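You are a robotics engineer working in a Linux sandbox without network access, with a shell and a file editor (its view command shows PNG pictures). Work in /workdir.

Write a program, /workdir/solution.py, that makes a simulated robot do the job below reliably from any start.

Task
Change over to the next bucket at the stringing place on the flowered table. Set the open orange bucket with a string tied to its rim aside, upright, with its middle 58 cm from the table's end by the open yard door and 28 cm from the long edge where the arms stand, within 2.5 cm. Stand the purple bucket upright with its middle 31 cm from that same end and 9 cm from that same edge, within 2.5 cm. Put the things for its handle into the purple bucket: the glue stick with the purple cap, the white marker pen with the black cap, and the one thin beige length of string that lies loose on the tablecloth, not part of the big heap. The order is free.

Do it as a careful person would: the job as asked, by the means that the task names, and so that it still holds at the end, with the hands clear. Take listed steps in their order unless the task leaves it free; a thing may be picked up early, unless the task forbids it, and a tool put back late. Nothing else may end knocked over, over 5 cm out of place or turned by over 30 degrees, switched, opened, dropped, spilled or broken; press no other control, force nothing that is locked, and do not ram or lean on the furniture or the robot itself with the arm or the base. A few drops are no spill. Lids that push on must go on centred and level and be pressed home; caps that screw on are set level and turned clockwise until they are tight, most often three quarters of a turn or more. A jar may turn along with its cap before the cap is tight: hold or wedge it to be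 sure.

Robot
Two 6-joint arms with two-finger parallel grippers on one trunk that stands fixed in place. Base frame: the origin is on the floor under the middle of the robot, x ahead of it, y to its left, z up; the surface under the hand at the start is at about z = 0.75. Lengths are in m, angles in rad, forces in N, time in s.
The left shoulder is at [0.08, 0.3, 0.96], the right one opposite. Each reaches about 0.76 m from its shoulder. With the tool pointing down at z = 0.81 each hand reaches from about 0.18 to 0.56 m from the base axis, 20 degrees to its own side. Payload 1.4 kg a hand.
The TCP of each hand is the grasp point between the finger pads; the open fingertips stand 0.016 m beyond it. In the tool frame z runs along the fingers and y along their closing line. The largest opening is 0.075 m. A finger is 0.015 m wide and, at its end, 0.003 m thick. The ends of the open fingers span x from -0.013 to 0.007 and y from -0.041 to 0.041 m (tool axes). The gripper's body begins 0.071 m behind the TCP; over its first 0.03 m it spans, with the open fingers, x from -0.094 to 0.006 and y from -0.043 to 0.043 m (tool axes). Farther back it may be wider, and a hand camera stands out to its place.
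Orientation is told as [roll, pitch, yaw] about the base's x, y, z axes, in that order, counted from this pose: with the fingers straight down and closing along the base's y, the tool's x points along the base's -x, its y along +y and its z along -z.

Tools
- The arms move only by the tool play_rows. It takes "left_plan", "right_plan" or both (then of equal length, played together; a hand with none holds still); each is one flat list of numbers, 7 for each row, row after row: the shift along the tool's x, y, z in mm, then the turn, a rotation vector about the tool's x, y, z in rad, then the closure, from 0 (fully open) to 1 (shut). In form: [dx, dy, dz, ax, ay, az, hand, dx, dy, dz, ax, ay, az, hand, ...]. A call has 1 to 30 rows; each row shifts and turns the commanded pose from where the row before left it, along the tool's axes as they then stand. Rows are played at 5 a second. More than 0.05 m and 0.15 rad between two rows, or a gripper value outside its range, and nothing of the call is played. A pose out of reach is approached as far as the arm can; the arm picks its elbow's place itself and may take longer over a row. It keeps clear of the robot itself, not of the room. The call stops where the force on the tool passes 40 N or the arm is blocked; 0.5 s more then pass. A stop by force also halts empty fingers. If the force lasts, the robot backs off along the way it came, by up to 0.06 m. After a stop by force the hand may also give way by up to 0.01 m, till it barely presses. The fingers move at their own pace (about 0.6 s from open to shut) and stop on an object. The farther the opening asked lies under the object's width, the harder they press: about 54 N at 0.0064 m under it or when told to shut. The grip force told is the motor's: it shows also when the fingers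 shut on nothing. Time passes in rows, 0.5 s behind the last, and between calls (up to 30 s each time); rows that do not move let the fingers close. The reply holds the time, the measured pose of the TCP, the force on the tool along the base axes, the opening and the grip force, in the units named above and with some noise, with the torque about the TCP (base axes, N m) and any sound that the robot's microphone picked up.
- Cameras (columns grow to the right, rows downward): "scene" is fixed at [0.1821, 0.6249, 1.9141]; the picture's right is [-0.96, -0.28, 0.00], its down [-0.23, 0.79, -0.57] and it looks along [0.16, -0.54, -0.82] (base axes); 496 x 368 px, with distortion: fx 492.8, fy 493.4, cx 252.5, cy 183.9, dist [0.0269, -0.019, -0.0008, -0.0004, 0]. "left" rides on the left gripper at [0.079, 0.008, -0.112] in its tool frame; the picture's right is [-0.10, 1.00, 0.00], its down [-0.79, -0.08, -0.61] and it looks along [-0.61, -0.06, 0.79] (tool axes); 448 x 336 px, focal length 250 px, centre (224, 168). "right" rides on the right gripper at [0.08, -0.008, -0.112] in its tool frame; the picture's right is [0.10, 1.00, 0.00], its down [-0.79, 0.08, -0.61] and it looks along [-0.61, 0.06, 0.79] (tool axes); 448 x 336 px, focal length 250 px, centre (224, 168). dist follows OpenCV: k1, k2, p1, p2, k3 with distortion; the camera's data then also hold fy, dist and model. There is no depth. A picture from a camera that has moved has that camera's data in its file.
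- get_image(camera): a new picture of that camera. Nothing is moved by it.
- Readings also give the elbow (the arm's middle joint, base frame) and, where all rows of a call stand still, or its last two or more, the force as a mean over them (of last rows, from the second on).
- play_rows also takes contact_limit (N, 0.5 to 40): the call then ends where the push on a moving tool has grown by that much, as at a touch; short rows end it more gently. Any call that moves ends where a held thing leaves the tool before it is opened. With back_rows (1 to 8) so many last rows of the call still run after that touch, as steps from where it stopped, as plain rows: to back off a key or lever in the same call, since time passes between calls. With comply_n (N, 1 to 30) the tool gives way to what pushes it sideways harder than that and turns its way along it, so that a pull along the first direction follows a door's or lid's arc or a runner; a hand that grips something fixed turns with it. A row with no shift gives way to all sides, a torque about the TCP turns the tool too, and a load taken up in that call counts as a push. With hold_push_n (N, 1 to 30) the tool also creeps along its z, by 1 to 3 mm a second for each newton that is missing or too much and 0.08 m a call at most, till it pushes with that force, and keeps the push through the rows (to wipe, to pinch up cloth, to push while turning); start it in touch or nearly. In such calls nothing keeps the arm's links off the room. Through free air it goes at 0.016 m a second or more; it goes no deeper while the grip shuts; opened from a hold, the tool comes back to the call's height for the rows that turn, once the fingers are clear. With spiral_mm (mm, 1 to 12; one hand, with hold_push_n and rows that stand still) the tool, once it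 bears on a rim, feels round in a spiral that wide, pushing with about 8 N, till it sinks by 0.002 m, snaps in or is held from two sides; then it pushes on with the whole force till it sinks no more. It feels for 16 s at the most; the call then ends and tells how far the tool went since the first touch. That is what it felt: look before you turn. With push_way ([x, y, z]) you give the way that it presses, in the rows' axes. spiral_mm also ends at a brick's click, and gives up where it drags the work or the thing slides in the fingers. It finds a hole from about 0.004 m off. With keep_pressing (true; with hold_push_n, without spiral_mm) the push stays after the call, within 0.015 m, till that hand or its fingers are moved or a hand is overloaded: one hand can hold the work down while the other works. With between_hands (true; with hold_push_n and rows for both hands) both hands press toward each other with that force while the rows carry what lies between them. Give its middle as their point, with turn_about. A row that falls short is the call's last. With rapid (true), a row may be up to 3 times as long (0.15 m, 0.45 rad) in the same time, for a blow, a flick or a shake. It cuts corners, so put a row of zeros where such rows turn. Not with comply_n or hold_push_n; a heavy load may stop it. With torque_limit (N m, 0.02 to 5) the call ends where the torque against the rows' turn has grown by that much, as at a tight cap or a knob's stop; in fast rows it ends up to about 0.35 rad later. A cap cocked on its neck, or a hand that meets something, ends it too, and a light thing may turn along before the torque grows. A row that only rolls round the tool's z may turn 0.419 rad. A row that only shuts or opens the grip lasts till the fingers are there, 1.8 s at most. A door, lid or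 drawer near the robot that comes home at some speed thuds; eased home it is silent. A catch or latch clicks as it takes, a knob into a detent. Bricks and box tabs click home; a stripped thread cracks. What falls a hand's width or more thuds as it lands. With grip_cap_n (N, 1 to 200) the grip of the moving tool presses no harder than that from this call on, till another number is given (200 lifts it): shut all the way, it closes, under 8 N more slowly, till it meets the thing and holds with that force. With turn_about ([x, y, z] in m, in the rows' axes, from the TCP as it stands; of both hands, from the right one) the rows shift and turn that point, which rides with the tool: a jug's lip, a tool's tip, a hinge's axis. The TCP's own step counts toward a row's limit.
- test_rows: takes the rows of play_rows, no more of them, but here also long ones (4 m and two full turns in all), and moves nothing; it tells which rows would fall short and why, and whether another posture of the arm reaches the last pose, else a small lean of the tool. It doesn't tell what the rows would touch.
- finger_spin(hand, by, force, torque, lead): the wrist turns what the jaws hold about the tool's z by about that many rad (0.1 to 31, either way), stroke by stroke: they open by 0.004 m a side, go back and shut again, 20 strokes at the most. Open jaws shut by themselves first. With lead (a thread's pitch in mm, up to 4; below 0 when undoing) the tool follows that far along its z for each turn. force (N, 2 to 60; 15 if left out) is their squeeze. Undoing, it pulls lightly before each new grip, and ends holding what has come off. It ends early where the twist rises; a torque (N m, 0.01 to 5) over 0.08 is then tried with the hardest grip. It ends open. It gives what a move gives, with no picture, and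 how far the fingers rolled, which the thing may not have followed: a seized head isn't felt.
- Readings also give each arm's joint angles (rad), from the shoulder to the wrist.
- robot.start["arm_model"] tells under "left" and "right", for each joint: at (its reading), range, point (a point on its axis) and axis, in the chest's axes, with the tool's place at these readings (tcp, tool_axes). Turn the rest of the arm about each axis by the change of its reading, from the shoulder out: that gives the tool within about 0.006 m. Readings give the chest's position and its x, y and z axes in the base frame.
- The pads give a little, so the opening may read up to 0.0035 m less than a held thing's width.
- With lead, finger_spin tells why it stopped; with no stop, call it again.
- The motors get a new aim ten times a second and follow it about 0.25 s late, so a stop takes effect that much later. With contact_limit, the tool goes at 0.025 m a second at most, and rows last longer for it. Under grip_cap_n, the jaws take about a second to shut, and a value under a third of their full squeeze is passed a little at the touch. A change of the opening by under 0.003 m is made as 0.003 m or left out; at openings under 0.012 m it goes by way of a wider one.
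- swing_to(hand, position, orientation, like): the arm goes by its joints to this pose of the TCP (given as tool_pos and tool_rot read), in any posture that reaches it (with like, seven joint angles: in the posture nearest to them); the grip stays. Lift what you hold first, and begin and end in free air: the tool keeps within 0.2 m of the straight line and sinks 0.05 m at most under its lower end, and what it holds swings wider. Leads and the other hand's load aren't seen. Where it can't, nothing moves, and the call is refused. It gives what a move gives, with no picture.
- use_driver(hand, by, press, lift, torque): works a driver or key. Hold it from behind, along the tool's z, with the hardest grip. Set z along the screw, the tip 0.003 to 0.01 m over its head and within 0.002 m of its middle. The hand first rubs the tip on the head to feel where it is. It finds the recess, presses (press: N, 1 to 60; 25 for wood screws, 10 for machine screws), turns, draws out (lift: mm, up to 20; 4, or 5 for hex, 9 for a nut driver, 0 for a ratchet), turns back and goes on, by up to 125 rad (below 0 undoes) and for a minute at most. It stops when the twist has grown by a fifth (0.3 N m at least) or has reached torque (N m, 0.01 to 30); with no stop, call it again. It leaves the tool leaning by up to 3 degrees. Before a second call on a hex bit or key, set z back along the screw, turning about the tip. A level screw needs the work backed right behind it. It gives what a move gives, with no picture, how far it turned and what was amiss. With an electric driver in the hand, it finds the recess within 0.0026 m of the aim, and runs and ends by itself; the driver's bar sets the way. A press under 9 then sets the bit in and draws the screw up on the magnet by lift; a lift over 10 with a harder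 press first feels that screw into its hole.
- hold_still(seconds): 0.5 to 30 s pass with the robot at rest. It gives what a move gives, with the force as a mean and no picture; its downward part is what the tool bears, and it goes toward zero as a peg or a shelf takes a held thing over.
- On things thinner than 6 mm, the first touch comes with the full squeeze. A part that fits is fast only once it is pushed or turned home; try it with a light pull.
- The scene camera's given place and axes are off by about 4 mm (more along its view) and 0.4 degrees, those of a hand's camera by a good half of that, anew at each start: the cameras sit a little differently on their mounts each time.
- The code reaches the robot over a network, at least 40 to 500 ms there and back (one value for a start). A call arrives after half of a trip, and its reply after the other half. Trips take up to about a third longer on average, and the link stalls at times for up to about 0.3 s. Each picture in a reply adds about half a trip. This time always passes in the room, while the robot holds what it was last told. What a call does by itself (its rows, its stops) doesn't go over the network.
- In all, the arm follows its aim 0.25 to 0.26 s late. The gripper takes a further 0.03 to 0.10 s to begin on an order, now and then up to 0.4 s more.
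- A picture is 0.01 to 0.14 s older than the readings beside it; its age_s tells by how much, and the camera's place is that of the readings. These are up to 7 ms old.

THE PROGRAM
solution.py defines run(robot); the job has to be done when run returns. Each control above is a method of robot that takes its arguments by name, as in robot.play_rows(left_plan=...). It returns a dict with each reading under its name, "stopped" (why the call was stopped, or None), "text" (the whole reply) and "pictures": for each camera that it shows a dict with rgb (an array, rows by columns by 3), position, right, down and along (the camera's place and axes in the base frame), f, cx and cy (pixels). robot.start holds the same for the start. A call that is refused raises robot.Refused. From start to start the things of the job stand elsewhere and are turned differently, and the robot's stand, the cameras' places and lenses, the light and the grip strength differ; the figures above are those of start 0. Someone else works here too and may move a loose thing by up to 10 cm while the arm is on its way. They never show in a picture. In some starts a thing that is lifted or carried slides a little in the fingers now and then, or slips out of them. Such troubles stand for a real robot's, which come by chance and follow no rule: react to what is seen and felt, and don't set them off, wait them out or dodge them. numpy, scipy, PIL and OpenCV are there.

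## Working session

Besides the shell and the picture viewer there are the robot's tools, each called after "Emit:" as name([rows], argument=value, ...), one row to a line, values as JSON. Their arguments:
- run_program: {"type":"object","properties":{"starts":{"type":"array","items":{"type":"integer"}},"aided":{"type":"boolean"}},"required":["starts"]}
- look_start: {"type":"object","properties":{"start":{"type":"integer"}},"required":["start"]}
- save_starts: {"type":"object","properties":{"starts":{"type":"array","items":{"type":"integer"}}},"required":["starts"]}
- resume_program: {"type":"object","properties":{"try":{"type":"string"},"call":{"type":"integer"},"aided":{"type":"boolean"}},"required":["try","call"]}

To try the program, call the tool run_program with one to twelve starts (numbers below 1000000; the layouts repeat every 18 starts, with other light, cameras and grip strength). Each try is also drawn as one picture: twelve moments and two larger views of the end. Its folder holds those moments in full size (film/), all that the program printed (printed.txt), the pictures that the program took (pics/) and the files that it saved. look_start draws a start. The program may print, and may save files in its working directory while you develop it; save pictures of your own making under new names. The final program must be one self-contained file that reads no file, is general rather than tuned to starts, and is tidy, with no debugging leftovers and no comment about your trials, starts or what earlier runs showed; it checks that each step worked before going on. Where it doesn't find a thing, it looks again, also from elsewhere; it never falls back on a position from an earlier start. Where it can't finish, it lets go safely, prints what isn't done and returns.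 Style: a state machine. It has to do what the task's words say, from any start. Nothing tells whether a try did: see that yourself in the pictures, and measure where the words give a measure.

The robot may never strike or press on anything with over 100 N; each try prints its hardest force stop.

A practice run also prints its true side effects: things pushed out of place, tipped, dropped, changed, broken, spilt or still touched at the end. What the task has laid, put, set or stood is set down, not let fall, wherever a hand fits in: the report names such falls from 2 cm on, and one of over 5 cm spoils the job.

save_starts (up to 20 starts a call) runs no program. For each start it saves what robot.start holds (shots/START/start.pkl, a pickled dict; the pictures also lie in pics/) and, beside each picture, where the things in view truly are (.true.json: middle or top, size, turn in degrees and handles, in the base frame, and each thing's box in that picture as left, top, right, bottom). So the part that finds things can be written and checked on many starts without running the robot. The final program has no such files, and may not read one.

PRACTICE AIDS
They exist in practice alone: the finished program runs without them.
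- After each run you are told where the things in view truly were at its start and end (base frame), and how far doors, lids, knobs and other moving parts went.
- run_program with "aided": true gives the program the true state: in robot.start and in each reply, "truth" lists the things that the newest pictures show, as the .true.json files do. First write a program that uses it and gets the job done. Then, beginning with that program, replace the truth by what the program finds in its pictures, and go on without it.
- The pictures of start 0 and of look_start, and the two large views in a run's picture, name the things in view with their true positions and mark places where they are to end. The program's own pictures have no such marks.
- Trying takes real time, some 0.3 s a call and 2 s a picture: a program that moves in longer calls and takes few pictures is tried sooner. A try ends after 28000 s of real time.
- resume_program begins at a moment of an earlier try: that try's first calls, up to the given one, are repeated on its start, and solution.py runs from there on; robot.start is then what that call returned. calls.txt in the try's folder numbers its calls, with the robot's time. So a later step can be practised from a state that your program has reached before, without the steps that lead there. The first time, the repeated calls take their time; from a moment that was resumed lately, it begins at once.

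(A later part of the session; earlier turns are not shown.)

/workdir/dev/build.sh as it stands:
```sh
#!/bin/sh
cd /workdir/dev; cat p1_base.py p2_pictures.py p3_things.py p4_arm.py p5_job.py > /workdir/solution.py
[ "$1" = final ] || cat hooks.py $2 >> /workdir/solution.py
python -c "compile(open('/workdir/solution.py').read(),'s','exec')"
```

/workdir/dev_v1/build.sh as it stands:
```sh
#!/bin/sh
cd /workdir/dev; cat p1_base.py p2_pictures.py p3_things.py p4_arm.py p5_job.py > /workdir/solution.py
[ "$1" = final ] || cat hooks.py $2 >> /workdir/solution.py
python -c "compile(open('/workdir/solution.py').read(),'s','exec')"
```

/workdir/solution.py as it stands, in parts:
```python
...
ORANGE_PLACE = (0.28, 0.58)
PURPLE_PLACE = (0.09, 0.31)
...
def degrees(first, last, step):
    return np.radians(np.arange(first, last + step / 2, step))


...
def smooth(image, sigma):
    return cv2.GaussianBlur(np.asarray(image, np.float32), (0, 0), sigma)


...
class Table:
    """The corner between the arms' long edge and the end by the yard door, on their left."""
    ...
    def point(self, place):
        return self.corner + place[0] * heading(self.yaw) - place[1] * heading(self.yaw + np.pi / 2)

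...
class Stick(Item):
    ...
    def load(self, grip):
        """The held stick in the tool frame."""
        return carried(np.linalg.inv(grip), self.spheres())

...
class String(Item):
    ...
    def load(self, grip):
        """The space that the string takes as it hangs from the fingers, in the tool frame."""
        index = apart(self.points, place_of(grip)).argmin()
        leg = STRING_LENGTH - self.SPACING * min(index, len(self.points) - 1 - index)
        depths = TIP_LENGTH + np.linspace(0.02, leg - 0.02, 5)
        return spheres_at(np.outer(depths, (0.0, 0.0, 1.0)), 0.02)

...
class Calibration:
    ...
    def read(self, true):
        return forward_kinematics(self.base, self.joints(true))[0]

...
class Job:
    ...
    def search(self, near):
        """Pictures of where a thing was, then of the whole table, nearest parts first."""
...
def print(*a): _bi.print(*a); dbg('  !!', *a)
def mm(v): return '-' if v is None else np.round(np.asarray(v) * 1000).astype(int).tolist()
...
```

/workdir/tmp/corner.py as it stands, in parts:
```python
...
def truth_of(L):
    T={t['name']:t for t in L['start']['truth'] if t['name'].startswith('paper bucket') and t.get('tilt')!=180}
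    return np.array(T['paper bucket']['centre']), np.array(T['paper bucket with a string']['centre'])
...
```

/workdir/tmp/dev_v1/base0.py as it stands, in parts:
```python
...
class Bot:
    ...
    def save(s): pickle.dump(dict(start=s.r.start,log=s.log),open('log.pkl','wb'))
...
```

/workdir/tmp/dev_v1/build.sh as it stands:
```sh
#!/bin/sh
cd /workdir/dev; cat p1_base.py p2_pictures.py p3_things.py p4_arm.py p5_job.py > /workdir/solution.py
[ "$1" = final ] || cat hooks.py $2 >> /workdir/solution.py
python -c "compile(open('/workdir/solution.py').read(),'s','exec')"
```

Emit:
run_program(starts=[735,63,582,49,60,552,572,0], aided=true)

```text
start 735: the program ran to its end; ended at 54 s after 18 calls; force stops 0; side effects: none; picture: runs/050_start735/film.png
truly, at the start (base frame, m): paper bucket with a string middle [0.365, -0.04, 0.826], turned -66.0 degrees; work table top [0.55, -0.24, 0.75], turned -90.0 degrees; paper bucket middle [0.54, 0.0, 0.825], turned -90.0 degrees; glue stick middle [0.282, -0.258, 0.798], turned 45.0 degrees; marker pen middle [0.32, -0.18, 0.759], turned 0.0 degrees; stray string middle [0.337, 0.271, 0.751]; bundle string middle [0.405, -0.324, 0.781]; bundle string middle [0.401, -0.323, 0.78]; bundle string middle [0.398, -0.326, 0.78]; bundle string middle [0.409, -0.316, 0.779]; bundle string middle [0.411, -0.318, 0.779]; bundle string middle [0.409, -0.321, 0.779]; bundle string middle [0.401, -0.327, 0.779]; bundle string middle [0.393, -0.327, 0.779]; bundle string middle [0.404, -0.322, 0.779]; bundle string middle [0.397, -0.333, 0.78]
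truly, at the end (base frame, m): paper bucket with a string middle [0.365, -0.04, 0.826], turned -66.0 degrees; work table top [0.55, -0.24, 0.75], turned -90.0 degrees; paper bucket middle [0.54, 0.0, 0.825], turned -90.0 degrees; glue stick middle [0.282, -0.258, 0.798], turned 45.0 degrees; marker pen middle [0.32, -0.18, 0.759], turned 0.0 degrees; stray string middle [0.337, 0.271, 0.751]; paper bucket middle [0.505, 0.188, 0.865], turned -90.0 degrees; paper bucket middle [0.505, 0.188, 0.857], turned -150.0 degrees; paper bucket middle [0.506, 0.188, 0.849], turned -75.0 degrees; paper bucket middle [0.505, 0.188, 0.84], turned 15.0 degrees; paper bucket middle [0.506, 0.188, 0.832], turned -120.0 degrees; paper bucket middle [0.506, 0.189, 0.824], turned -45.0 degrees; string offcut middle [0.312, -0.453, 0.782]; long loose string middle [0.402, -0.464, 0.803]; string heap middle [0.404, -0.462, 0.773]; string offcut middle [0.326, -0.363, 0.766]

start 63: the program ran to its end; ended at 53 s after 18 calls; force stops 0; side effects: none; picture: runs/050_start63/film.png
truly, at the start (base frame, m): paper bucket with a string middle [0.365, -0.04, 0.826], turned -66.0 degrees; work table top [0.55, -0.24, 0.75], turned -90.0 degrees; paper bucket middle [0.54, 0.0, 0.825], turned -90.0 degrees; glue stick middle [0.271, -0.281, 0.798], turned 48.0 degrees; marker pen middle [0.32, -0.18, 0.759], turned 0.0 degrees; stray string middle [0.337, 0.271, 0.751]; bundle string middle [0.405, -0.324, 0.781]; bundle string middle [0.401, -0.323, 0.78]; bundle string middle [0.398, -0.326, 0.78]; bundle string middle [0.409, -0.316, 0.779]; bundle string middle [0.411, -0.318, 0.779]; bundle string middle [0.409, -0.321, 0.779]; bundle string middle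 [0.401, -0.327, 0.779]; bundle string middle [0.393, -0.327, 0.779]; bundle string middle [0.404, -0.322, 0.779]; bundle string middle [0.397, -0.333, 0.78]
truly, at the end (base frame, m): paper bucket with a string middle [0.365, -0.04, 0.826], turned -66.0 degrees; work table top [0.55, -0.24, 0.75], turned -90.0 degrees; paper bucket middle [0.54, 0.0, 0.825], turned -90.0 degrees; glue stick middle [0.271, -0.281, 0.798], turned 48.0 degrees; marker pen middle [0.32, -0.18, 0.759], turned 0.0 degrees; stray string middle [0.337, 0.271, 0.751]; paper bucket middle [0.505, 0.188, 0.865], turned -90.0 degrees; paper bucket middle [0.505, 0.188, 0.857], turned -150.0 degrees; paper bucket middle [0.506, 0.188, 0.849], turned -75.0 degrees; paper bucket middle [0.505, 0.188, 0.84], turned 15.0 degrees; paper bucket middle [0.506, 0.188, 0.832], turned -120.0 degrees; paper bucket middle [0.506, 0.189, 0.824], turned -45.0 degrees; string offcut middle [0.312, -0.453, 0.782]; long loose string middle [0.402, -0.464, 0.803]; string heap middle [0.404, -0.462, 0.773]; string offcut middle [0.326, -0.363, 0.766]

start 582: the program ran to its end; ended at 56 s after 18 calls; force stops 0; side effects: none; picture: runs/050_start582/film.png
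truly, at the start (base frame, m): paper bucket with a string middle [0.387, -0.05, 0.826], turned 102.0 degrees; work table top [0.6, -0.24, 0.75], turned -90.0 degrees; paper bucket middle [0.59, 0.0, 0.825], turned -90.0 degrees; glue stick middle [0.362, -0.227, 0.798], turned 110.0 degrees; marker pen middle [0.37, -0.18, 0.759], turned 0.0 degrees; stray string middle [0.387, 0.271, 0.751]; bundle string middle [0.443, -0.327, 0.779]; bundle string middle [0.448, -0.326, 0.78]; bundle string middle [0.441, -0.332, 0.778]; bundle string middle [0.451, -0.323, 0.78]; bundle string middle [0.445, -0.335, 0.78]; bundle string middle [0.447, -0.333, 0.78]; bundle string middle [0.451, -0.327, 0.779]; bundle string middle [0.455, -0.324, 0.781]; bundle string middle [0.447, -0.335, 0.779]; bundle string middle [0.449, -0.326, 0.777]
truly, at the end (base frame, m): paper bucket with a string middle [0.387, -0.05, 0.826], turned 102.0 degrees; work table top [0.6, -0.24, 0.75], turned -90.0 degrees; paper bucket middle [0.59, 0.0, 0.825], turned -90.0 degrees; glue stick middle [0.362, -0.227, 0.798], turned 110.0 degrees; marker pen middle [0.37, -0.18, 0.759], turned 0.0 degrees; stray string middle [0.387, 0.271, 0.751]; paper bucket middle [0.555, 0.188, 0.865], turned -90.0 degrees; paper bucket middle [0.555, 0.188, 0.857], turned -150.0 degrees; paper bucket middle [0.556, 0.188, 0.849], turned -75.0 degrees; paper bucket middle [0.555, 0.188, 0.84], turned 15.0 degrees; paper bucket middle [0.556, 0.188, 0.832], turned -120.0 degrees; paper bucket middle [0.556, 0.189, 0.824], turned -45.0 degrees; string offcut middle [0.362, -0.453, 0.782]; handle string middle [0.404, 0.0, 0.853]; long loose string middle [0.452, -0.464, 0.803]; string offcut middle [0.376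, -0.363, 0.766]

start 49: the program ran to its end; ended at 55 s after 18 calls; force stops 0; side effects: none; picture: runs/050_start49/film.png
truly, at the start (base frame, m): paper bucket with a string middle [0.365, 0.01, 0.826], turned -66.0 degrees; work table top [0.55, -0.19, 0.75], turned -90.0 degrees; paper bucket middle [0.54, 0.05, 0.825], turned -90.0 degrees; glue stick middle [0.262, -0.205, 0.798], turned 159.0 degrees; marker pen middle [0.32, -0.13, 0.759], turned 0.0 degrees; stray string middle [0.337, 0.321, 0.751]; bundle string middle [0.395, -0.285, 0.78]; bundle string middle [0.397, -0.283, 0.78]; bundle string middle [0.397, -0.285, 0.779]; bundle string middle [0.398, -0.276, 0.78]; bundle string middle [0.405, -0.274, 0.781]; bundle string middle [0.401, -0.277, 0.779]; bundle string middle [0.393, -0.277, 0.779]; bundle string middle [0.401, -0.273, 0.78]; bundle string middle [0.391, -0.282, 0.778]; string offcut middle [0.451, -0.31, 0.791]
truly, at the end (base frame, m): paper bucket with a string middle [0.365, 0.01, 0.826], turned -66.0 degrees; work table top [0.55, -0.19, 0.75], turned -90.0 degrees; paper bucket middle [0.54, 0.05, 0.825], turned -90.0 degrees; glue stick middle [0.262, -0.205, 0.798], turned 159.0 degrees; marker pen middle [0.32, -0.13, 0.759], turned 0.0 degrees; stray string middle [0.337, 0.321, 0.751]; paper bucket middle [0.505, 0.238, 0.865], turned -90.0 degrees; paper bucket middle [0.505, 0.238, 0.857], turned -150.0 degrees; paper bucket middle [0.506, 0.238, 0.849], turned -75.0 degrees; paper bucket middle [0.505, 0.238, 0.84], turned 15.0 degrees; paper bucket middle [0.506, 0.238, 0.832], turned -120.0 degrees; paper bucket middle [0.506, 0.239, 0.824], turned -45.0 degrees; string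 offcut middle [0.312, -0.403, 0.782]; long loose string middle [0.402, -0.414, 0.803]; string heap middle [0.404, -0.412, 0.773]; string offcut middle [0.326, -0.313, 0.766]

start 60: the program ran to its end; ended at 57 s after 18 calls; force stops 0; side effects: none; picture: runs/050_start60/film.png
truly, at the start (base frame, m): paper bucket with a string middle [0.387, -0.05, 0.826], turned 102.0 degrees; work table top [0.6, -0.24, 0.75], turned -90.0 degrees; paper bucket middle [0.59, 0.0, 0.825], turned -90.0 degrees; glue stick middle [0.362, -0.227, 0.798], turned 110.0 degrees; marker pen middle [0.37, -0.18, 0.759], turned 0.0 degrees; stray string middle [0.387, 0.271, 0.751]; bundle string middle [0.443, -0.327, 0.779]; bundle string middle [0.448, -0.326, 0.78]; bundle string middle [0.451, -0.323, 0.78]; bundle string middle [0.441, -0.332, 0.778]; bundle string middle [0.445, -0.335, 0.78]; bundle string middle [0.447, -0.333, 0.78]; bundle string middle [0.451, -0.327, 0.779]; bundle string middle [0.455, -0.324, 0.781]; bundle string middle [0.449, -0.326, 0.777]; bundle string middle [0.447, -0.335, 0.779]
truly, at the end (base frame, m): paper bucket with a string middle [0.387, -0.05, 0.826], turned 102.0 degrees; work table top [0.6, -0.24, 0.75], turned -90.0 degrees; paper bucket middle [0.59, 0.0, 0.825], turned -90.0 degrees; glue stick middle [0.362, -0.227, 0.798], turned 110.0 degrees; marker pen middle [0.37, -0.18, 0.759], turned 0.0 degrees; stray string middle [0.387, 0.271, 0.751]; paper bucket middle [0.555, 0.188, 0.865], turned -90.0 degrees; paper bucket middle [0.555, 0.188, 0.857], turned -150.0 degrees; paper bucket middle [0.556, 0.188, 0.849], turned -75.0 degrees; paper bucket middle [0.555, 0.188, 0.84], turned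 15.0 degrees; paper bucket middle [0.556, 0.188, 0.832], turned -120.0 degrees; paper bucket middle [0.556, 0.189, 0.824], turned -45.0 degrees; string offcut middle [0.362, -0.453, 0.782]; handle string middle [0.404, 0.0, 0.853]; long loose string middle [0.452, -0.464, 0.803]; string offcut middle [0.376, -0.363, 0.766]

start 552: the program ran to its end; ended at 80 s after 24 calls; force stops 0; side effects: none; picture: runs/050_start552/film.png
truly, at the start (base frame, m): paper bucket with a string middle [0.365, -0.09, 0.826], turned -66.0 degrees; work table top [0.55, -0.29, 0.75], turned -90.0 degrees; paper bucket middle [0.54, -0.05, 0.825], turned -90.0 degrees; glue stick middle [0.292, -0.302, 0.798], turned 155.0 degrees; marker pen middle [0.32, -0.23, 0.759], turned 0.0 degrees; stray string middle [0.337, 0.221, 0.751]; bundle string middle [0.409, -0.366, 0.779]; bundle string middle [0.411, -0.368, 0.779]; bundle string middle [0.414, -0.366, 0.777]; bundle string middle [0.401, -0.373, 0.78]; bundle string middle [0.41, -0.367, 0.777]; bundle string middle [0.409, -0.371, 0.779]; bundle string middle [0.405, -0.374, 0.781]; bundle string middle [0.404, -0.372, 0.779]; bundle string middle [0.398, -0.376, 0.78]; bundle string middle [0.405, -0.371, 0.777]
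truly, at the end (base frame, m): paper bucket with a string middle [0.365, -0.09, 0.826], turned -66.0 degrees; work table top [0.55, -0.29, 0.75], turned -90.0 degrees; paper bucket middle [0.54, -0.05, 0.825], turned -90.0 degrees; glue stick middle [0.292, -0.302, 0.798], turned 155.0 degrees; marker pen middle [0.32, -0.23, 0.759], turned 0.0 degrees; stray string middle [0.337, 0.221, 0.751]; handle string middle [0.358, -0.142, 0.853]; paper bucket middle [0.505, 0.138, 0.865], turned -90.0 degrees; paper bucket middle [0.505, 0.138, 0.857], turned -150.0 degrees; paper bucket middle [0.506, 0.138, 0.849], turned -75.0 degrees; paper bucket middle [0.505, 0.138, 0.84], turned 15.0 degrees; paper bucket middle [0.506, 0.138, 0.832], turned -120.0 degrees; paper bucket middle [0.506, 0.139, 0.824], turned -45.0 degrees; bundle string middle [0.405, -0.374, 0.781]; bundle string middle [0.398, -0.376, 0.78]; bundle string middle [0.393, -0.377, 0.779]

start 572: the program ran to its end; ended at 59 s after 18 calls; force stops 0; side effects: none; picture: runs/050_start572/film.png
truly, at the start (base frame, m): paper bucket with a string middle [0.365, 0.01, 0.826], turned -66.0 degrees; paper bucket middle [0.54, 0.05, 0.825], turned -90.0 degrees; glue stick middle [0.299, -0.176, 0.798], turned -173.0 degrees; marker pen middle [0.32, -0.13, 0.759], turned 0.0 degrees; stray string middle [0.337, 0.321, 0.751]; bundle string middle [0.395, -0.285, 0.78]; bundle string middle [0.397, -0.283, 0.78]; bundle string middle [0.397, -0.285, 0.779]; bundle string middle [0.398, -0.276, 0.78]; bundle string middle [0.405, -0.274, 0.781]; bundle string middle [0.401, -0.277, 0.779]; bundle string middle [0.393, -0.277, 0.779]; bundle string middle [0.401, -0.273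, 0.78]; string offcut middle [0.451, -0.31, 0.791]; bundle string middle [0.391, -0.282, 0.778]; bundle string middle [0.403, -0.277, 0.778]
truly, at the end (base frame, m): paper bucket with a string middle [0.365, 0.01, 0.826], turned -66.0 degrees; paper bucket middle [0.54, 0.05, 0.825], turned -90.0 degrees; glue stick middle [0.299, -0.176, 0.798], turned -173.0 degrees; marker pen middle [0.32, -0.13, 0.759], turned 0.0 degrees; stray string middle [0.337, 0.321, 0.751]; paper bucket middle [0.505, 0.238, 0.865], turned -90.0 degrees; paper bucket middle [0.505, 0.238, 0.857], turned -150.0 degrees; paper bucket middle [0.506, 0.238, 0.849], turned -75.0 degrees; paper bucket middle [0.505, 0.238, 0.84], turned 15.0 degrees; paper bucket middle [0.506, 0.238, 0.832], turned -120.0 degrees; paper bucket middle [0.506, 0.239, 0.824], turned -45.0 degrees; string offcut middle [0.312, -0.403, 0.782]; long loose string middle [0.402, -0.414, 0.803]; string heap middle [0.404, -0.412, 0.773]; handle string middle [0.358, -0.042, 0.853]; string offcut middle [0.326, -0.313, 0.766]

start 0: the program ran to its end; ended at 55 s after 18 calls; force stops 0; side effects: none; picture: runs/050_start0/film.png
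truly, at the start (base frame, m): paper bucket with a string middle [0.4, -0.092, 0.826], turned -94.0 degrees; work table top [0.6, -0.29, 0.75], turned -90.0 degrees; paper bucket middle [0.59, -0.05, 0.825], turned -90.0 degrees; glue stick middle [0.374, -0.281, 0.798], turned 112.0 degrees; marker pen middle [0.37, -0.23, 0.759], turned 0.0 degrees; stray string middle [0.387, 0.221, 0.751]; bundle string middle [0.451, -0.373, 0.78]; bundle string middle [0.443, -0.377, 0.779]; bundle string middle [0.448, -0.376, 0.78]; bundle string middle [0.459, -0.366, 0.779]; string offcut middle [0.443, -0.326, 0.755]; bundle string middle [0.455, -0.374, 0.781]; bundle string middle [0.454, -0.372, 0.779]; bundle string middle [0.461, -0.368, 0.779]; bundle string middle [0.451, -0.377, 0.779]; bundle string middle [0.455, -0.371, 0.777]
truly, at the end (base frame, m): paper bucket with a string middle [0.4, -0.092, 0.826], turned -94.0 degrees; work table top [0.6, -0.29, 0.75], turned -90.0 degrees; paper bucket middle [0.59, -0.05, 0.825], turned -90.0 degrees; glue stick middle [0.374, -0.281, 0.798], turned 112.0 degrees; marker pen middle [0.37, -0.23, 0.759], turned 0.0 degrees; stray string middle [0.387, 0.221, 0.751]; paper bucket middle [0.555, 0.138, 0.865], turned -90.0 degrees; paper bucket middle [0.555, 0.138, 0.857], turned -150.0 degrees; paper bucket middle [0.556, 0.138, 0.849], turned -75.0 degrees; paper bucket middle [0.555, 0.138, 0.84], turned 15.0 degrees; paper bucket middle [0.556, 0.138, 0.832], turned -120.0 degrees; paper bucket middle [0.556, 0.139, 0.824], turned -45.0 degrees; string offcut middle [0.362, -0.503, 0.782]; string offcut middle [0.376, -0.413, 0.766]; long loose string middle [0.452, -0.514, 0.803]; string heap middle [0.454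, -0.512, 0.773]
```

```bash
cd /workdir && cp tmp/final_v3.py solution.py && cat > tmp/cs2.py <<'P'
exec(open('tmp/corner.py').read().split("if __name__")[0])
import re
for f in sorted(glob.glob(f'runs/{sys.argv[1]}_*/log.pkl')):
    L=pickle.load(open(f,'rb')); P,O=truth_of(L); t=Table(); t.corner,t.yaw=L['corner'],L['yaw']; D=open(f[:-7]+'dbg.txt').read()
    m=re.search(r'corner.*\n +O(\[.*?\]) P(\[.*?\])',D); o,p=(np.array(eval(x))/1000 for x in m.groups()); off=((p-P)+(o-O))/2
    eo=t.point(ORANGE_PLACE)-(P+(-.01,-.19,0)); ep=t.point(PURPLE_PLACE)-(P+(-.2,.08,0))
    s=D.split('corner')[0]
    print(f.split('/')[1],'map',mm(off[:2]),'goal err',mm((eo-off)[:2]),mm((ep-off)[:2]),'yaw',round(np.degrees(t.yaw),1),'news',['X' if 'NOREG' in x else x.split(', ')[-1].strip(')') for x in s.split('\n') if x.startswith('   at')],re.search(r'stacks (.*) heap',D)[1])
P
python tmp/cs2.py 050; python tmp/corner.py 050_start735 050_start63 050_start552 | sed 's/np.float32//g' | grep -v "^right" | cut -c1-170
```

```text
050_start0 map [-2, -14] goal err [-6, 9] [-6, 9] yaw 0.0 news ['4.4', '0.2', '3.3', '0.2', '0.1'] [[550, 136, 750]]
050_start49 map [-7, -7] goal err [-6, 1] [-3, 3] yaw -0.6 news ['2.1', '0.5', '3.0', '1.1', '0.1'] [[506, 236, 750]]
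050_start552 map [12, 14] goal err [-1, 6] [-1, 6] yaw 0.0 news ['2.8', '0.5', '3.5', '0.2', '0.1', '0.2', '0.3'] [[515, 152, 750]]
050_start572 map [-13, 10] goal err [0, 3] [-1, 2] yaw 0.2 news ['1.8', '0.8', '2.2', '0.4', '0.2'] [[497, 239, 750]]
050_start582 map [-24, 0] goal err [-4, 2] [0, 5] yaw -0.8 news ['3.8', '0.3', '1.9', '0.1', '0.1'] [[545, 190, 750]]
050_start60 map [2, -12] goal err [-2, 3] [-3, 2] yaw 0.2 news ['3.6', '0.3', '2.6', '0.1', '0.2'] [[561, 173, 750]]
050_start63 map [-6, -1] goal err [-4, 8] [-5, 7] yaw 0.2 news ['1.9', '0.3', '5.8', '0.2', '0.2'] [[507, 192, 750]]
050_start735 map [-2, 0] goal err [0, -2] [0, -2] yaw 0.0 news ['3.9', '0.4', '6.0', '0.4', '0.1'] [[507, 180, 750]]
050_start735 true corner [250, 390, 825] P [540, 0, 825] O [365, -40, 826]
scene [824, -192, 1626] [[(251, (0.168)), (519, (0.017)), (229, (0.006))], []] - 0.0 O [365, -43, 750] P [540, -2, 750]
left [201, 269, 1100] [[], [(389, (0.122)), (487, (0.041))]] [248, 388, 750] 0.0 O [364, -40, 750] P [533, 9, 750]
left [349, 136, 1107] [[(249, (0.077)), (153, (0.004))], [(401, (0.042)), (437, (0.039))]] [248, 388, 750] 0.0 O [364, -40, 750] P [533, 9, 750]
left [337, 200, 1098] [[], [(389, (0.074)), (435, (0.037)), (261, (0.025))]] [248, 388, 750] 0.0 O [364, -40, 750] P [537, -1, 750]
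050_start63 true corner [250, 390, 825] P [540, 0, 825] O [365, -40, 826]
scene [1011, 212, 1426] [[(241, (0.259)), (543, (0.021)), (515, (0.016))], []] - 0.0 O [360, -42, 750] P [539, 0, 750]
left [195, 274, 1113] [[], [(397, (0.11)), (497, (0.09))]] [238, 395, 750] 0.2 O [359, -42, 750] P [532, 0, 750]
left [348, 132, 1110] [[(239, (0.057)), (153, (0.005)), (147, (0.004))], [(401, (0.131)), (431, (0.017)), (445, (0.017))]] [238, 397, 750] 0.2 O [359, -42, 750] P [532, 0
left [336, 200, 1100] [[], [(439, (0.07)), (397, (0.062)), (249, (0.014))]] [238, 396, 750] 0.2 O [359, -42, 750] P [534, 0, 750]
050_start552 true corner [250, 340, 825] P [540, -50, 825] O [365, -90, 826]
scene [-1083, -927, 2132] [[], [(363, (0.085)), (-417, (0.057)), (-47, (0.035))]] - 0.0 O - P -
left [216, 296, 1108] [[], [(361, (0.126)), (497, (0.051))]] [258, 361, 750] 0.2 O - P -
left [354, 134, 1108] [[(261, (0.069)), (149, (0.012))], [(385, (0.14)), (363, (0.082))]] [261, 362, 750] 0.0 O - P -
left [345, 194, 1105] [[], [(359, (0.167)), (423, (0.094)), (261, (0.021))]] [258, 360, 750] 0.2 O - P [557, -35, 750]
left [389, 278, 1105] [[(261, (0.15))], []] [261, 360, 750] 0.0 O - P [557, -35, 750]
```

```bash
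cd /workdir && for r in 724 726; do ls runs/048_start$r/pics | grep png | grep -v scene | tail -n +7 | sed 's/.png//' | tr '\n' ' '; echo; done; sed -n '/^class Stick/,/^class String/p' dev/p3_things.py | sed -n '/    def grips/,$p' | grep -vE '^\s*$'; grep -n "def fall_cost" -A2 dev/p3_things.py
```

```text
028_right 034_right 038_right 068_right 076_left 101_left 105_left 111_left 128_left 131_left 148_left 152_right 156_right 159_right 177_right 193_left 198_right 203_right 230_right 235_right 252_right 257_right 283_right 288_right 316_right 320_right 346_right 354_left 367_left 386_left 
024_left 030_right 034_left 037_left 040_left 044_left 047_left 053_right 057_right 060_right 087_right 091_right 095_right 121_right 125_left 130_left 147_left 149_left 166_left 170_left 172_left 177_right 179_right 183_left 187_left 190_right 196_left 208_left 226_left 231_right 235_right 250_right 272_left 
    def grips(self):
        """Poses that hold the stick, each with how awkward it is."""
        if self.upright:
            yaw, pitch = combinations(degrees(0, 345, 15), degrees(-15, 45, 15))
            positions = self.centre + (self.length / 2 - 0.014) * UP - 0.003 * heading(yaw)
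            return make_pose(positions, attitude(yaw, pitch)), np.abs(pitch - 0.2)
        yaw, offset, pitch = combinations(bearing(self.axis) + np.array([0.0, np.pi]),
                                          np.linspace(-1, 1, 7) * (self.length / 2 - 0.017),
                                          degrees(-25, 35, 10))
        positions = at_height(self.centre + offset[:, None] * heading(yaw), TABLE_Z + TIP_LENGTH)
        return make_pose(positions, attitude(yaw, pitch)), 0.3 * np.abs(pitch)
    def load(self, grip):
        """The held stick in the tool frame."""
        return carried(np.linalg.inv(grip), self.spheres())
    def releases(self, load, centre, yaws):
        """Poses that put the held stick into a bucket, each with a cost for how far it would sink.
        It is stood up near the wall, which leaves room for the next thing, or leant on the wall.
        """
        yaw, pitch, ahead, drop = combinations(yaws, degrees(-15, 45, 5),
                                               np.linspace(-0.042, 0.042, 15),
                                               (0.0, 0.006, 0.012, 0.02, 0.03, 0.045))
        axes = attitude(yaw, pitch)
        half = axes @ (load[-1, :3] - load[0, :3]) / 2
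        half *= np.where(half[:, 2:] < 0, -1, 1)
        offset, height = ahead[:, None] * heading(yaw), half[:, 2] + self.radius
        positions = at_height(centre + offset, FLOOR_Z + height + drop) - axes @ load[:, :3].mean(0)
        to_wall = BUCKET_FOOT + 0.003 - ((offset - half) * unit(at_height(half, 0.0))).sum(-1)
        leaning = self.radius + np.sqrt(np.maximum(norm(half)**2 - to_wall**2 / 4, 0.0))
        standing = self.stands & (unit(half)[:, 2] > np.cos(0.06))
        sinking = np.where(standing, 0.0, np.maximum(height - np.maximum(leaning, 0.02), 0.0))
        costs = np.where(drop > 0, 4 + fall_cost(drop + sinking), 0.6 * fall_cost(sinking))
        costs += standing * 2 * ramp(np.abs(ahead), 0.042, 0.0)
        return make_pose(positions, axes), costs
class Glue(Stick):
    """The glue stick; its printed body shows poorly, so it is told mainly by its cap."""
    name, stands = 'glue stick', True
    length, radius, cap_length, body_length = 0.097, 0.0122, 0.042, 0.055
    gap, least_gap = 0.05, 0.015
    least_contrasts, weights = (0.55, -1.0), (1.0, 0.25)
    colour = staticmethod(Picture.purpleness)
    def pixels(self, picture, bucket):
        """The pixels of the cap in the bucket, if they make a fair piece of it."""
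        area = (picture.purpleness() > 0.6) & bucket.inside(picture)[0]
        area = cv2.morphologyEx(np.uint8(area), cv2.MORPH_OPEN, np.ones((5, 5)))
        return np.argwhere(area) if area.sum() > 100 else ()
class Marker(Stick):
    """The marker pen."""
    name, stands = 'marker pen', False
    length, radius, cap_length, body_length = 0.135, 0.009, 0.049, 0.079
    gap, least_gap = 0.037, 0.011
    least_contrasts, weights = (0.38, 0.45), (1.0, 1.0)
    colour = staticmethod(Picture.blackness)
    def pixels(self, picture, bucket):
        """The pixels of the cap's edge in the bucket, if there are enough of them."""
        opening, _, dark_edge = bucket.inside(picture)
        opening = ndimage.binary_erosion(opening, np.ones((11, 11)))
        area = picture.black_beside_white() & opening & ~dark_edge
        return np.argwhere(area) if area.sum() > 45 else ()
class String(Item):
34:def fall_cost(falls):
35-    return 100 * falls + 2 * ramp(falls, 0.012, 0.022) + 10 * ramp(falls, 0.035, 0.05)
36-
```

```bash
cd /workdir && python - <<'P'
from PIL import Image, ImageDraw
names=['724/pics/'+n for n in ('177_right','193_left','198_right','203_right','320_right','346_right','354_left','386_left')]+['726/pics/'+n for n in ('226_left','235_right','250_right','272_left')]
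W,H=336,252
im=Image.new('RGB',(4*W,3*H))
for i,n in enumerate(names):
    p=Image.open(f'/workdir/runs/048_start{n}.png').convert('RGB').resize((W,H)); ImageDraw.Draw(p).text((4,4),n,fill='yellow'); im.paste(p,((i%4)*W,(i//4)*H))
im.save('/workdir/tmp/m724.png')
P
```

```text
(no output)
```

View /workdir/tmp/m724.png

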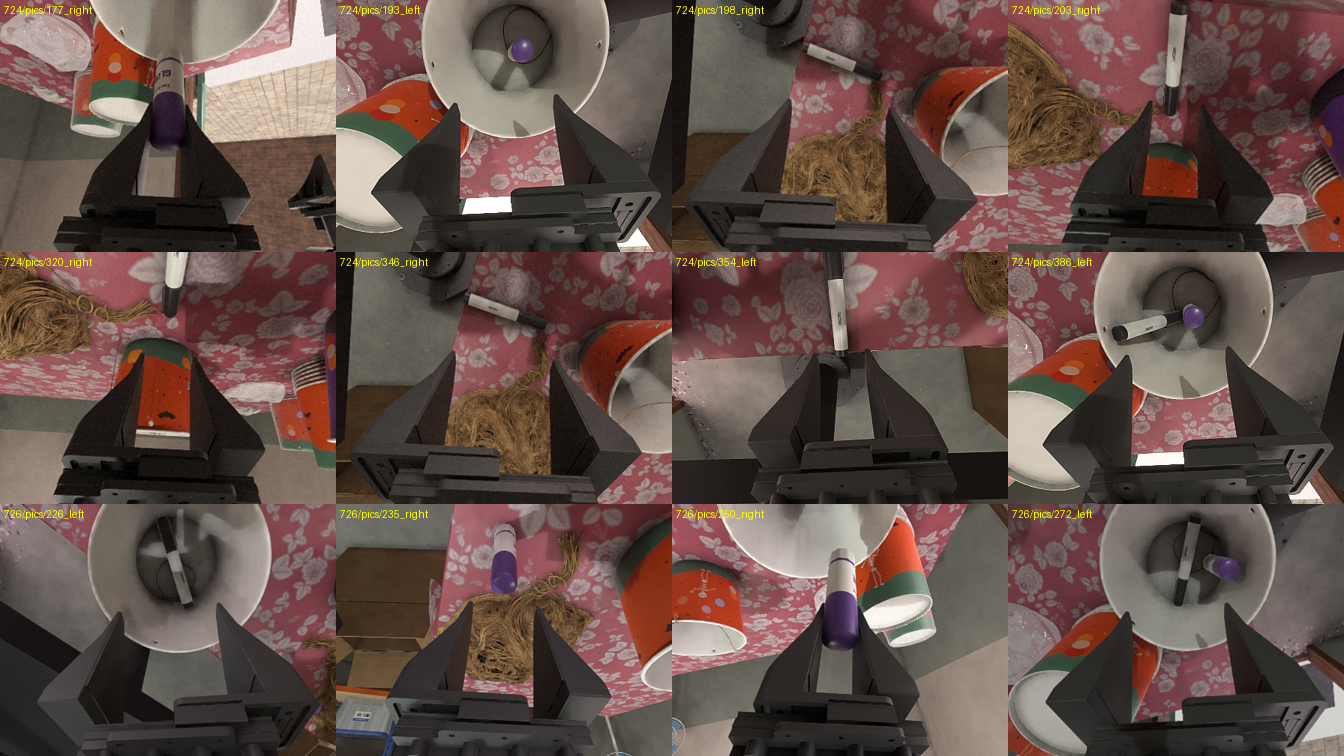

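```bash
cd /workdir && sh dev/build.sh dev
```

```text
(no output)
```

Emit:
run_program(starts=[724,726,706,22], aided=true)

```text
start 724: the program ran to its end; ended at 707 s after 375 calls; force stops 0; side effects: none; picture: runs/051_start724/film.png
truly, at the start (base frame, m): paper bucket with a string middle [0.415, 0.01, 0.826], turned -66.0 degrees; work table top [0.6, -0.19, 0.75], turned -90.0 degrees; paper bucket middle [0.59, 0.05, 0.825], turned -90.0 degrees; glue stick middle [0.379, -0.171, 0.798], turned -123.0 degrees; marker pen middle [0.37, -0.13, 0.759], turned 0.0 degrees; stray string middle [0.387, 0.321, 0.751]; bundle string middle [0.445, -0.285, 0.78]; bundle string middle [0.441, -0.282, 0.778]; bundle string middle [0.447, -0.283, 0.78]; bundle string middle [0.443, -0.277, 0.779]; bundle string middle [0.447, -0.285, 0.779]; bundle string middle [0.448, -0.276, 0.78]; bundle string middle [0.451, -0.277, 0.779]; bundle string middle [0.451, -0.273, 0.78]; string offcut middle [0.376, -0.313, 0.766]; bundle string middle [0.449, -0.276, 0.777]
truly, at the end (base frame, m): paper bucket with a string middle [0.578, -0.134, 0.826], turned -88.0 degrees; paper bucket middle [0.388, 0.135, 0.825], turned -91.0 degrees; glue stick middle [0.392, 0.135, 0.807], turned 22.0 degrees; marker pen middle [0.405, -0.042, 0.758], turned 3.0 degrees; stray string middle [0.354, 0.126, 0.761]; string offcut middle [0.362, -0.403, 0.782]; long loose string middle [0.452, -0.414, 0.803]; string heap middle [0.454, -0.412, 0.773]; string offcut middle [0.376, -0.313, 0.766]; tumbler middle [0.39, -0.73, 0.796], turned -90.0 degrees; bundle string middle [0.445, -0.285, 0.78]; bundle string middle [0.441, -0.282, 0.778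]; bundle string middle [0.447, -0.285, 0.779]; bundle string middle [0.447, -0.283, 0.78]; bundle string middle [0.443, -0.277, 0.779]; bundle string middle [0.448, -0.276, 0.78]
CARRY_ITEM: the marker pen can not be set into the bucket as it is held
GRIP_ITEM: the right arm was stopped: stopped in row 6 (right hand): the held thing left the tool; the commanded pose is now the measured one
CARRY_ITEM: the marker pen can not be set into the bucket as it is held
REACH_ITEM: the marker pen does not stay in its place
CARRY_ITEM: the marker pen can not be set into the bucket as it is held
CARRY_ITEM: the marker pen can not be set into the bucket as it is held
CARRY_ITEM: the marker pen can not be set into the bucket as it is held
Not done: the marker pen is not in the purple bucket.

start 726: the program ran to its end; ended at 505 s after 265 calls; force stops 0; side effects: none; picture: runs/051_start726/film.png
truly, at the start (base frame, m): paper bucket with a string middle [0.387, -0.05, 0.826], turned 102.0 degrees; work table top [0.6, -0.24, 0.75], turned -90.0 degrees; paper bucket middle [0.59, 0.0, 0.825], turned -90.0 degrees; glue stick middle [0.362, -0.227, 0.798], turned 110.0 degrees; marker pen middle [0.37, -0.18, 0.759], turned 0.0 degrees; stray string middle [0.387, 0.271, 0.751]; bundle string middle [0.443, -0.327, 0.779]; bundle string middle [0.448, -0.326, 0.78]; bundle string middle [0.451, -0.323, 0.78]; bundle string middle [0.441, -0.332, 0.778]; bundle string middle [0.445, -0.335, 0.78]; bundle string middle [0.447, -0.333, 0.78]; bundle string middle [0.451, -0.327, 0.779]; bundle string middle [0.455, -0.324, 0.781]; bundle string middle [0.449, -0.326, 0.777]; bundle string middle [0.447, -0.335, 0.779]
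truly, at the end (base frame, m): paper bucket with a string middle [0.569, -0.178, 0.826], turned 87.0 degrees; work table top [0.6, -0.24, 0.75], turned -90.0 degrees; paper bucket middle [0.384, 0.091, 0.825], turned -67.0 degrees; glue stick middle [0.36, 0.101, 0.807], turned 176.0 degrees; marker pen middle [0.39, 0.088, 0.78], turned 70.0 degrees; stray string middle [0.355, 0.094, 0.76]; string offcut middle [0.362, -0.453, 0.782]; long loose string middle [0.452, -0.464, 0.803]; string offcut middle [0.376, -0.363, 0.766]; string heap middle [0.454, -0.462, 0.773]; bundle string middle [0.445, -0.335, 0.78]; bundle string middle [0.441, -0.332, 0.778]; bundle string middle [0.447, -0.335, 0.779]; bundle string middle [0.447, -0.333, 0.78]; bundle string middle [0.443, -0.327, 0.779]; bundle string middle [0.448, -0.326, 0.78]
The job is done.

start 706: the program ran to its end; ended at 475 s after 231 calls; force stops 0; side effects: none; picture: runs/051_start706/film.png
truly, at the start (base frame, m): paper bucket with a string middle [0.415, 0.01, 0.826], turned -66.0 degrees; work table top [0.6, -0.19, 0.75], turned -90.0 degrees; paper bucket middle [0.59, 0.05, 0.825], turned -90.0 degrees; glue stick middle [0.379, -0.171, 0.798], turned -123.0 degrees; marker pen middle [0.37, -0.13, 0.759], turned 0.0 degrees; stray string middle [0.387, 0.321, 0.751]; bundle string middle [0.445, -0.285, 0.78]; bundle string middle [0.441, -0.282, 0.778]; bundle string middle [0.447, -0.283, 0.78]; bundle string middle [0.443, -0.277, 0.779]; bundle string middle [0.447, -0.285, 0.779]; bundle string middle [0.448, -0.276, 0.78]; bundle string middle [0.451, -0.277, 0.779]; bundle string middle [0.451, -0.273, 0.78]; bundle string middle [0.449, -0.276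, 0.777]; string offcut middle [0.376, -0.313, 0.766]
truly, at the end (base frame, m): paper bucket with a string middle [0.579, -0.139, 0.826], turned -90.0 degrees; work table top [0.6, -0.19, 0.75], turned -90.0 degrees; paper bucket middle [0.386, 0.133, 0.825], turned -82.0 degrees; glue stick middle [0.377, 0.113, 0.807], turned 8.0 degrees; marker pen middle [0.385, 0.132, 0.78], turned -14.0 degrees; stray string middle [0.4, 0.165, 0.76]; string offcut middle [0.362, -0.403, 0.782]; long loose string middle [0.452, -0.414, 0.803]; string heap middle [0.454, -0.412, 0.773]; string offcut middle [0.376, -0.313, 0.766]; tumbler middle [0.39, -0.73, 0.796], turned -90.0 degrees; bundle string middle [0.445, -0.285, 0.78]; bundle string middle [0.441, -0.282, 0.778]; bundle string middle [0.447, -0.285, 0.779]; bundle string middle [0.447, -0.283, 0.78]; bundle string middle [0.443, -0.277, 0.779]
The job is done.

start 22: the program ran to its end; ended at 400 s after 199 calls; force stops 0; side effects: none; picture: runs/051_start22/film.png
truly, at the start (base frame, m): paper bucket with a string middle [0.415, 0.01, 0.826], turned -66.0 degrees; work table top [0.6, -0.19, 0.75], turned -90.0 degrees; paper bucket middle [0.59, 0.05, 0.825], turned -90.0 degrees; glue stick middle [0.379, -0.171, 0.798], turned -123.0 degrees; marker pen middle [0.37, -0.13, 0.759], turned 0.0 degrees; stray string middle [0.387, 0.321, 0.751]; bundle string middle [0.445, -0.285, 0.78]; bundle string middle [0.441, -0.282, 0.778]; bundle string middle [0.447, -0.283, 0.78]; bundle string middle [0.443, -0.277, 0.779]; bundle string middle [0.447, -0.285, 0.779]; bundle string middle [0.448, -0.276, 0.78]; bundle string middle [0.451, -0.277, 0.779]; bundle string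 middle [0.451, -0.273, 0.78]; bundle string middle [0.449, -0.276, 0.777]; string offcut middle [0.376, -0.313, 0.766]
truly, at the end (base frame, m): paper bucket with a string middle [0.58, -0.138, 0.826], turned -91.0 degrees; paper bucket middle [0.388, 0.127, 0.825], turned -94.0 degrees; glue stick middle [0.392, 0.107, 0.807], turned 33.0 degrees; marker pen middle [0.387, 0.127, 0.78], turned 5.0 degrees; stray string middle [0.352, 0.126, 0.759]; string offcut middle [0.362, -0.403, 0.782]; long loose string middle [0.452, -0.414, 0.803]; string heap middle [0.454, -0.412, 0.773]; string offcut middle [0.376, -0.313, 0.766]; tumbler middle [0.39, -0.73, 0.796], turned -90.0 degrees; bundle string middle [0.445, -0.285, 0.78]; bundle string middle [0.441, -0.282, 0.778]; bundle string middle [0.447, -0.285, 0.779]; bundle string middle [0.447, -0.283, 0.78]; bundle string middle [0.443, -0.277, 0.779]; bundle string middle [0.448, -0.276, 0.78]
The job is done.
```

```bash
cd /workdir && cp tmp/final_v3.py solution.py; for r in 724 726 706 22; do echo "== $r"; awk '/^(REACH_ITEM|CARRY_ITEM)/{s=$1" "$2} /^   plan/{if(s!~/loose/&&s)print s,$0; s=""} /!!/{print}' runs/051_start$r/dbg.txt | sed 's/, /,/g; s/  */ /g' | cut -c1-150; done
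```

```text
== 724
REACH_ITEM glue plan 0.32 right ([363,-181,833],[-75.0,15.0,0.0])
REACH_ITEM marker plan 30.29 right ([337,-138,766],[-0.6,5.0,-0.0])
CARRY_ITEM marker plan inf right ([369,140,972],[-45.2,-19.6,20.4]) ([343,173,798],[-51.4,-15.0,-0.0])
 !! CARRY_ITEM: the marker pen can not be set into the bucket as it is held
REACH_ITEM marker plan 30.29 right ([303,-137,766],[-1.0,-5.0,0.0])
 !! GRIP_ITEM: the right arm was stopped: stopped in row 6 (right hand): the held thing left the tool; the commanded pose is now the measured one
REACH_ITEM marker plan 30.34 right ([374,-141,766],[-1.0,15.0,0.0])
CARRY_ITEM marker plan inf right ([398,105,959],[-46.7,-17.6,16.5]) ([372,137,785],[-51.4,-15.0,-0.0])
 !! CARRY_ITEM: the marker pen can not be set into the bucket as it is held
REACH_ITEM marker plan 30.94 right ([354,-147,766],[-1.0,35.0,-0.0])
 !! REACH_ITEM: the marker pen does not stay in its place
REACH_ITEM marker plan 30.89 right ([356,-148,766],[0.5,35.0,0.0])
CARRY_ITEM marker plan inf right ([388,118,978],[-45.4,-18.6,20.6]) ([362,151,804],[-51.4,-15.0,-0.0])
 !! CARRY_ITEM: the marker pen can not be set into the bucket as it is held
REACH_ITEM marker plan 31.03 right ([387,-145,766],[1.6,35.0,-0.0])
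CARRY_ITEM marker plan inf right ([404,100,948],[-46.7,-17.3,16.5]) ([377,133,774],[-51.4,-15.0,0.0])
 !! CARRY_ITEM: the marker pen can not be set into the bucket as it is held
REACH_ITEM marker plan 30.66 right ([282,-150,766],[2.5,-15.0,-0.0])
CARRY_ITEM marker plan inf right ([351,167,948],[-46.6,-19.7,16.0]) ([325,199,774],[-51.4,-15.0,0.0])
 !! CARRY_ITEM: the marker pen can not be set into the bucket as it is held
 !! Not done: the marker pen is not in the purple bucket.
== 726
REACH_ITEM marker plan 2.33 left ([327,-189,766],[179.5,-25.0,0.0])
REACH_ITEM glue plan 0.31 right ([352,-240,833],[-75.0,15.0,0.0])
CARRY_ITEM glue plan 0.1 right ([487,-184,887],[-76.0,-0.0,11.0]) ([486,-203,887],[-78.4,-0.0,11.0])
 !! The job is done.
== 706
REACH_ITEM marker plan 3.81 left ([334,-119,766],[-1.5,35.0,0.0])
REACH_ITEM glue plan 0.31 right ([378,-161,833],[-60.0,15.0,0.0])
 !! The job is done.
== 22
REACH_ITEM marker plan 3.88 left ([333,-127,766],[-1.0,35.0,-0.0])
REACH_ITEM glue plan 0.3 right ([376,-170,833],[-75.0,15.0,0.0])
CARRY_ITEM glue plan 2.17 right ([390,133,1017],[89.3,36.7,-12.5]) ([386,103,843],[83.2,20.0,-0.0])
 !! The job is done.
```

```bash
cd /workdir && sed -n '/^class Room/,$p' dev/p3_things.py | sed -n '/def contents/,/^$/p;/def find_in_bucket/,/^$/p;/def obstacles/,/^$/p;/def loose_items/,/^$/p' | grep -vE '^\s*$'; grep -nE "^(BUCKET_|FLOOR_Z|RIM_Z)" dev/p1_base.py; grep -A3 "^CARRY_ITEM glue" runs/051_start724/dbg.txt | cut -c1-150 | head -3; grep "plan" runs/051_start724/dbg.txt | sed -n 5,8p | cut -c1-140
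```

```text
    def obstacles(self, *but):
        sticks = [item for item in self.loose_items() if item is not self.string]
        return [thing for thing in self.cones() + sticks + [self.heap] if thing not in but]
    def loose_items(self):
        """The items that are known to be on the table."""
        return [item for item in self.items if item.centre is not None and item not in self.stowed]
    def contents(self, centre, *items):
        """What is in the purple bucket of these items, if it stands at this centre."""
        return [Lump(self.stowed[item] + (*centre, 0.0)) for item in items if item in self.stowed]
    def find_in_bucket(self, item, picture, released=NO_SPHERES):
        """Notes the item as stowed if it shows in the purple bucket; released tells its place."""
        pixels = item.pixels(picture, self.purple)
        if len(pixels):
            seen = picture.hit(picture.rays(pixels[::len(pixels) // 30, ::-1]), FLOOR_Z)
            sunk = spheres_at(at_height(released, FLOOR_Z + 0.02), released[:, 3])
            spheres = np.r_[released, sunk] if len(released) else spheres_at(seen, 0.002)
            self.stowed[item] = spheres - (*self.purple.centre, 0.0)
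        return len(pixels) > 0
28:BUCKET_FOOT, BUCKET_RIM, BUCKET_HEIGHT = 0.062, 0.0855, 0.15
29:RIM_Z = TABLE_Z + BUCKET_HEIGHT
30:FLOOR_Z = TABLE_Z + 0.006
CARRY_ITEM glue stick t 314.7
  pic 25 right O[578,-134,826]t0 P[388,135,825]t0 G[391,138,985]t20 M[370,-130,759]t0 S[354,126,761]tNone
   at [370, 122, 1020] [53.3, 35.7, -0.1] err [-17, -4, 8] [0.3, -2.7, 2.4] NOREG
   plan 0.32 right ([363, -181, 833], [-75.0, 15.0, 0.0])
   sees p|   plan 0.74 right ([374, 131, 1016], [71.2, 36.5, -3.9]) ([368, 114, 842], [69.2, 25.0, 0.0])
   plan 30.29 right ([337, -138, 766], [-0.6, 5.0, -0.0])
   plan inf right ([369, 140, 972], [-45.2, -19.6, 20.4]) ([343, 173, 798], [-51.4, -15.0, -0.0])
```

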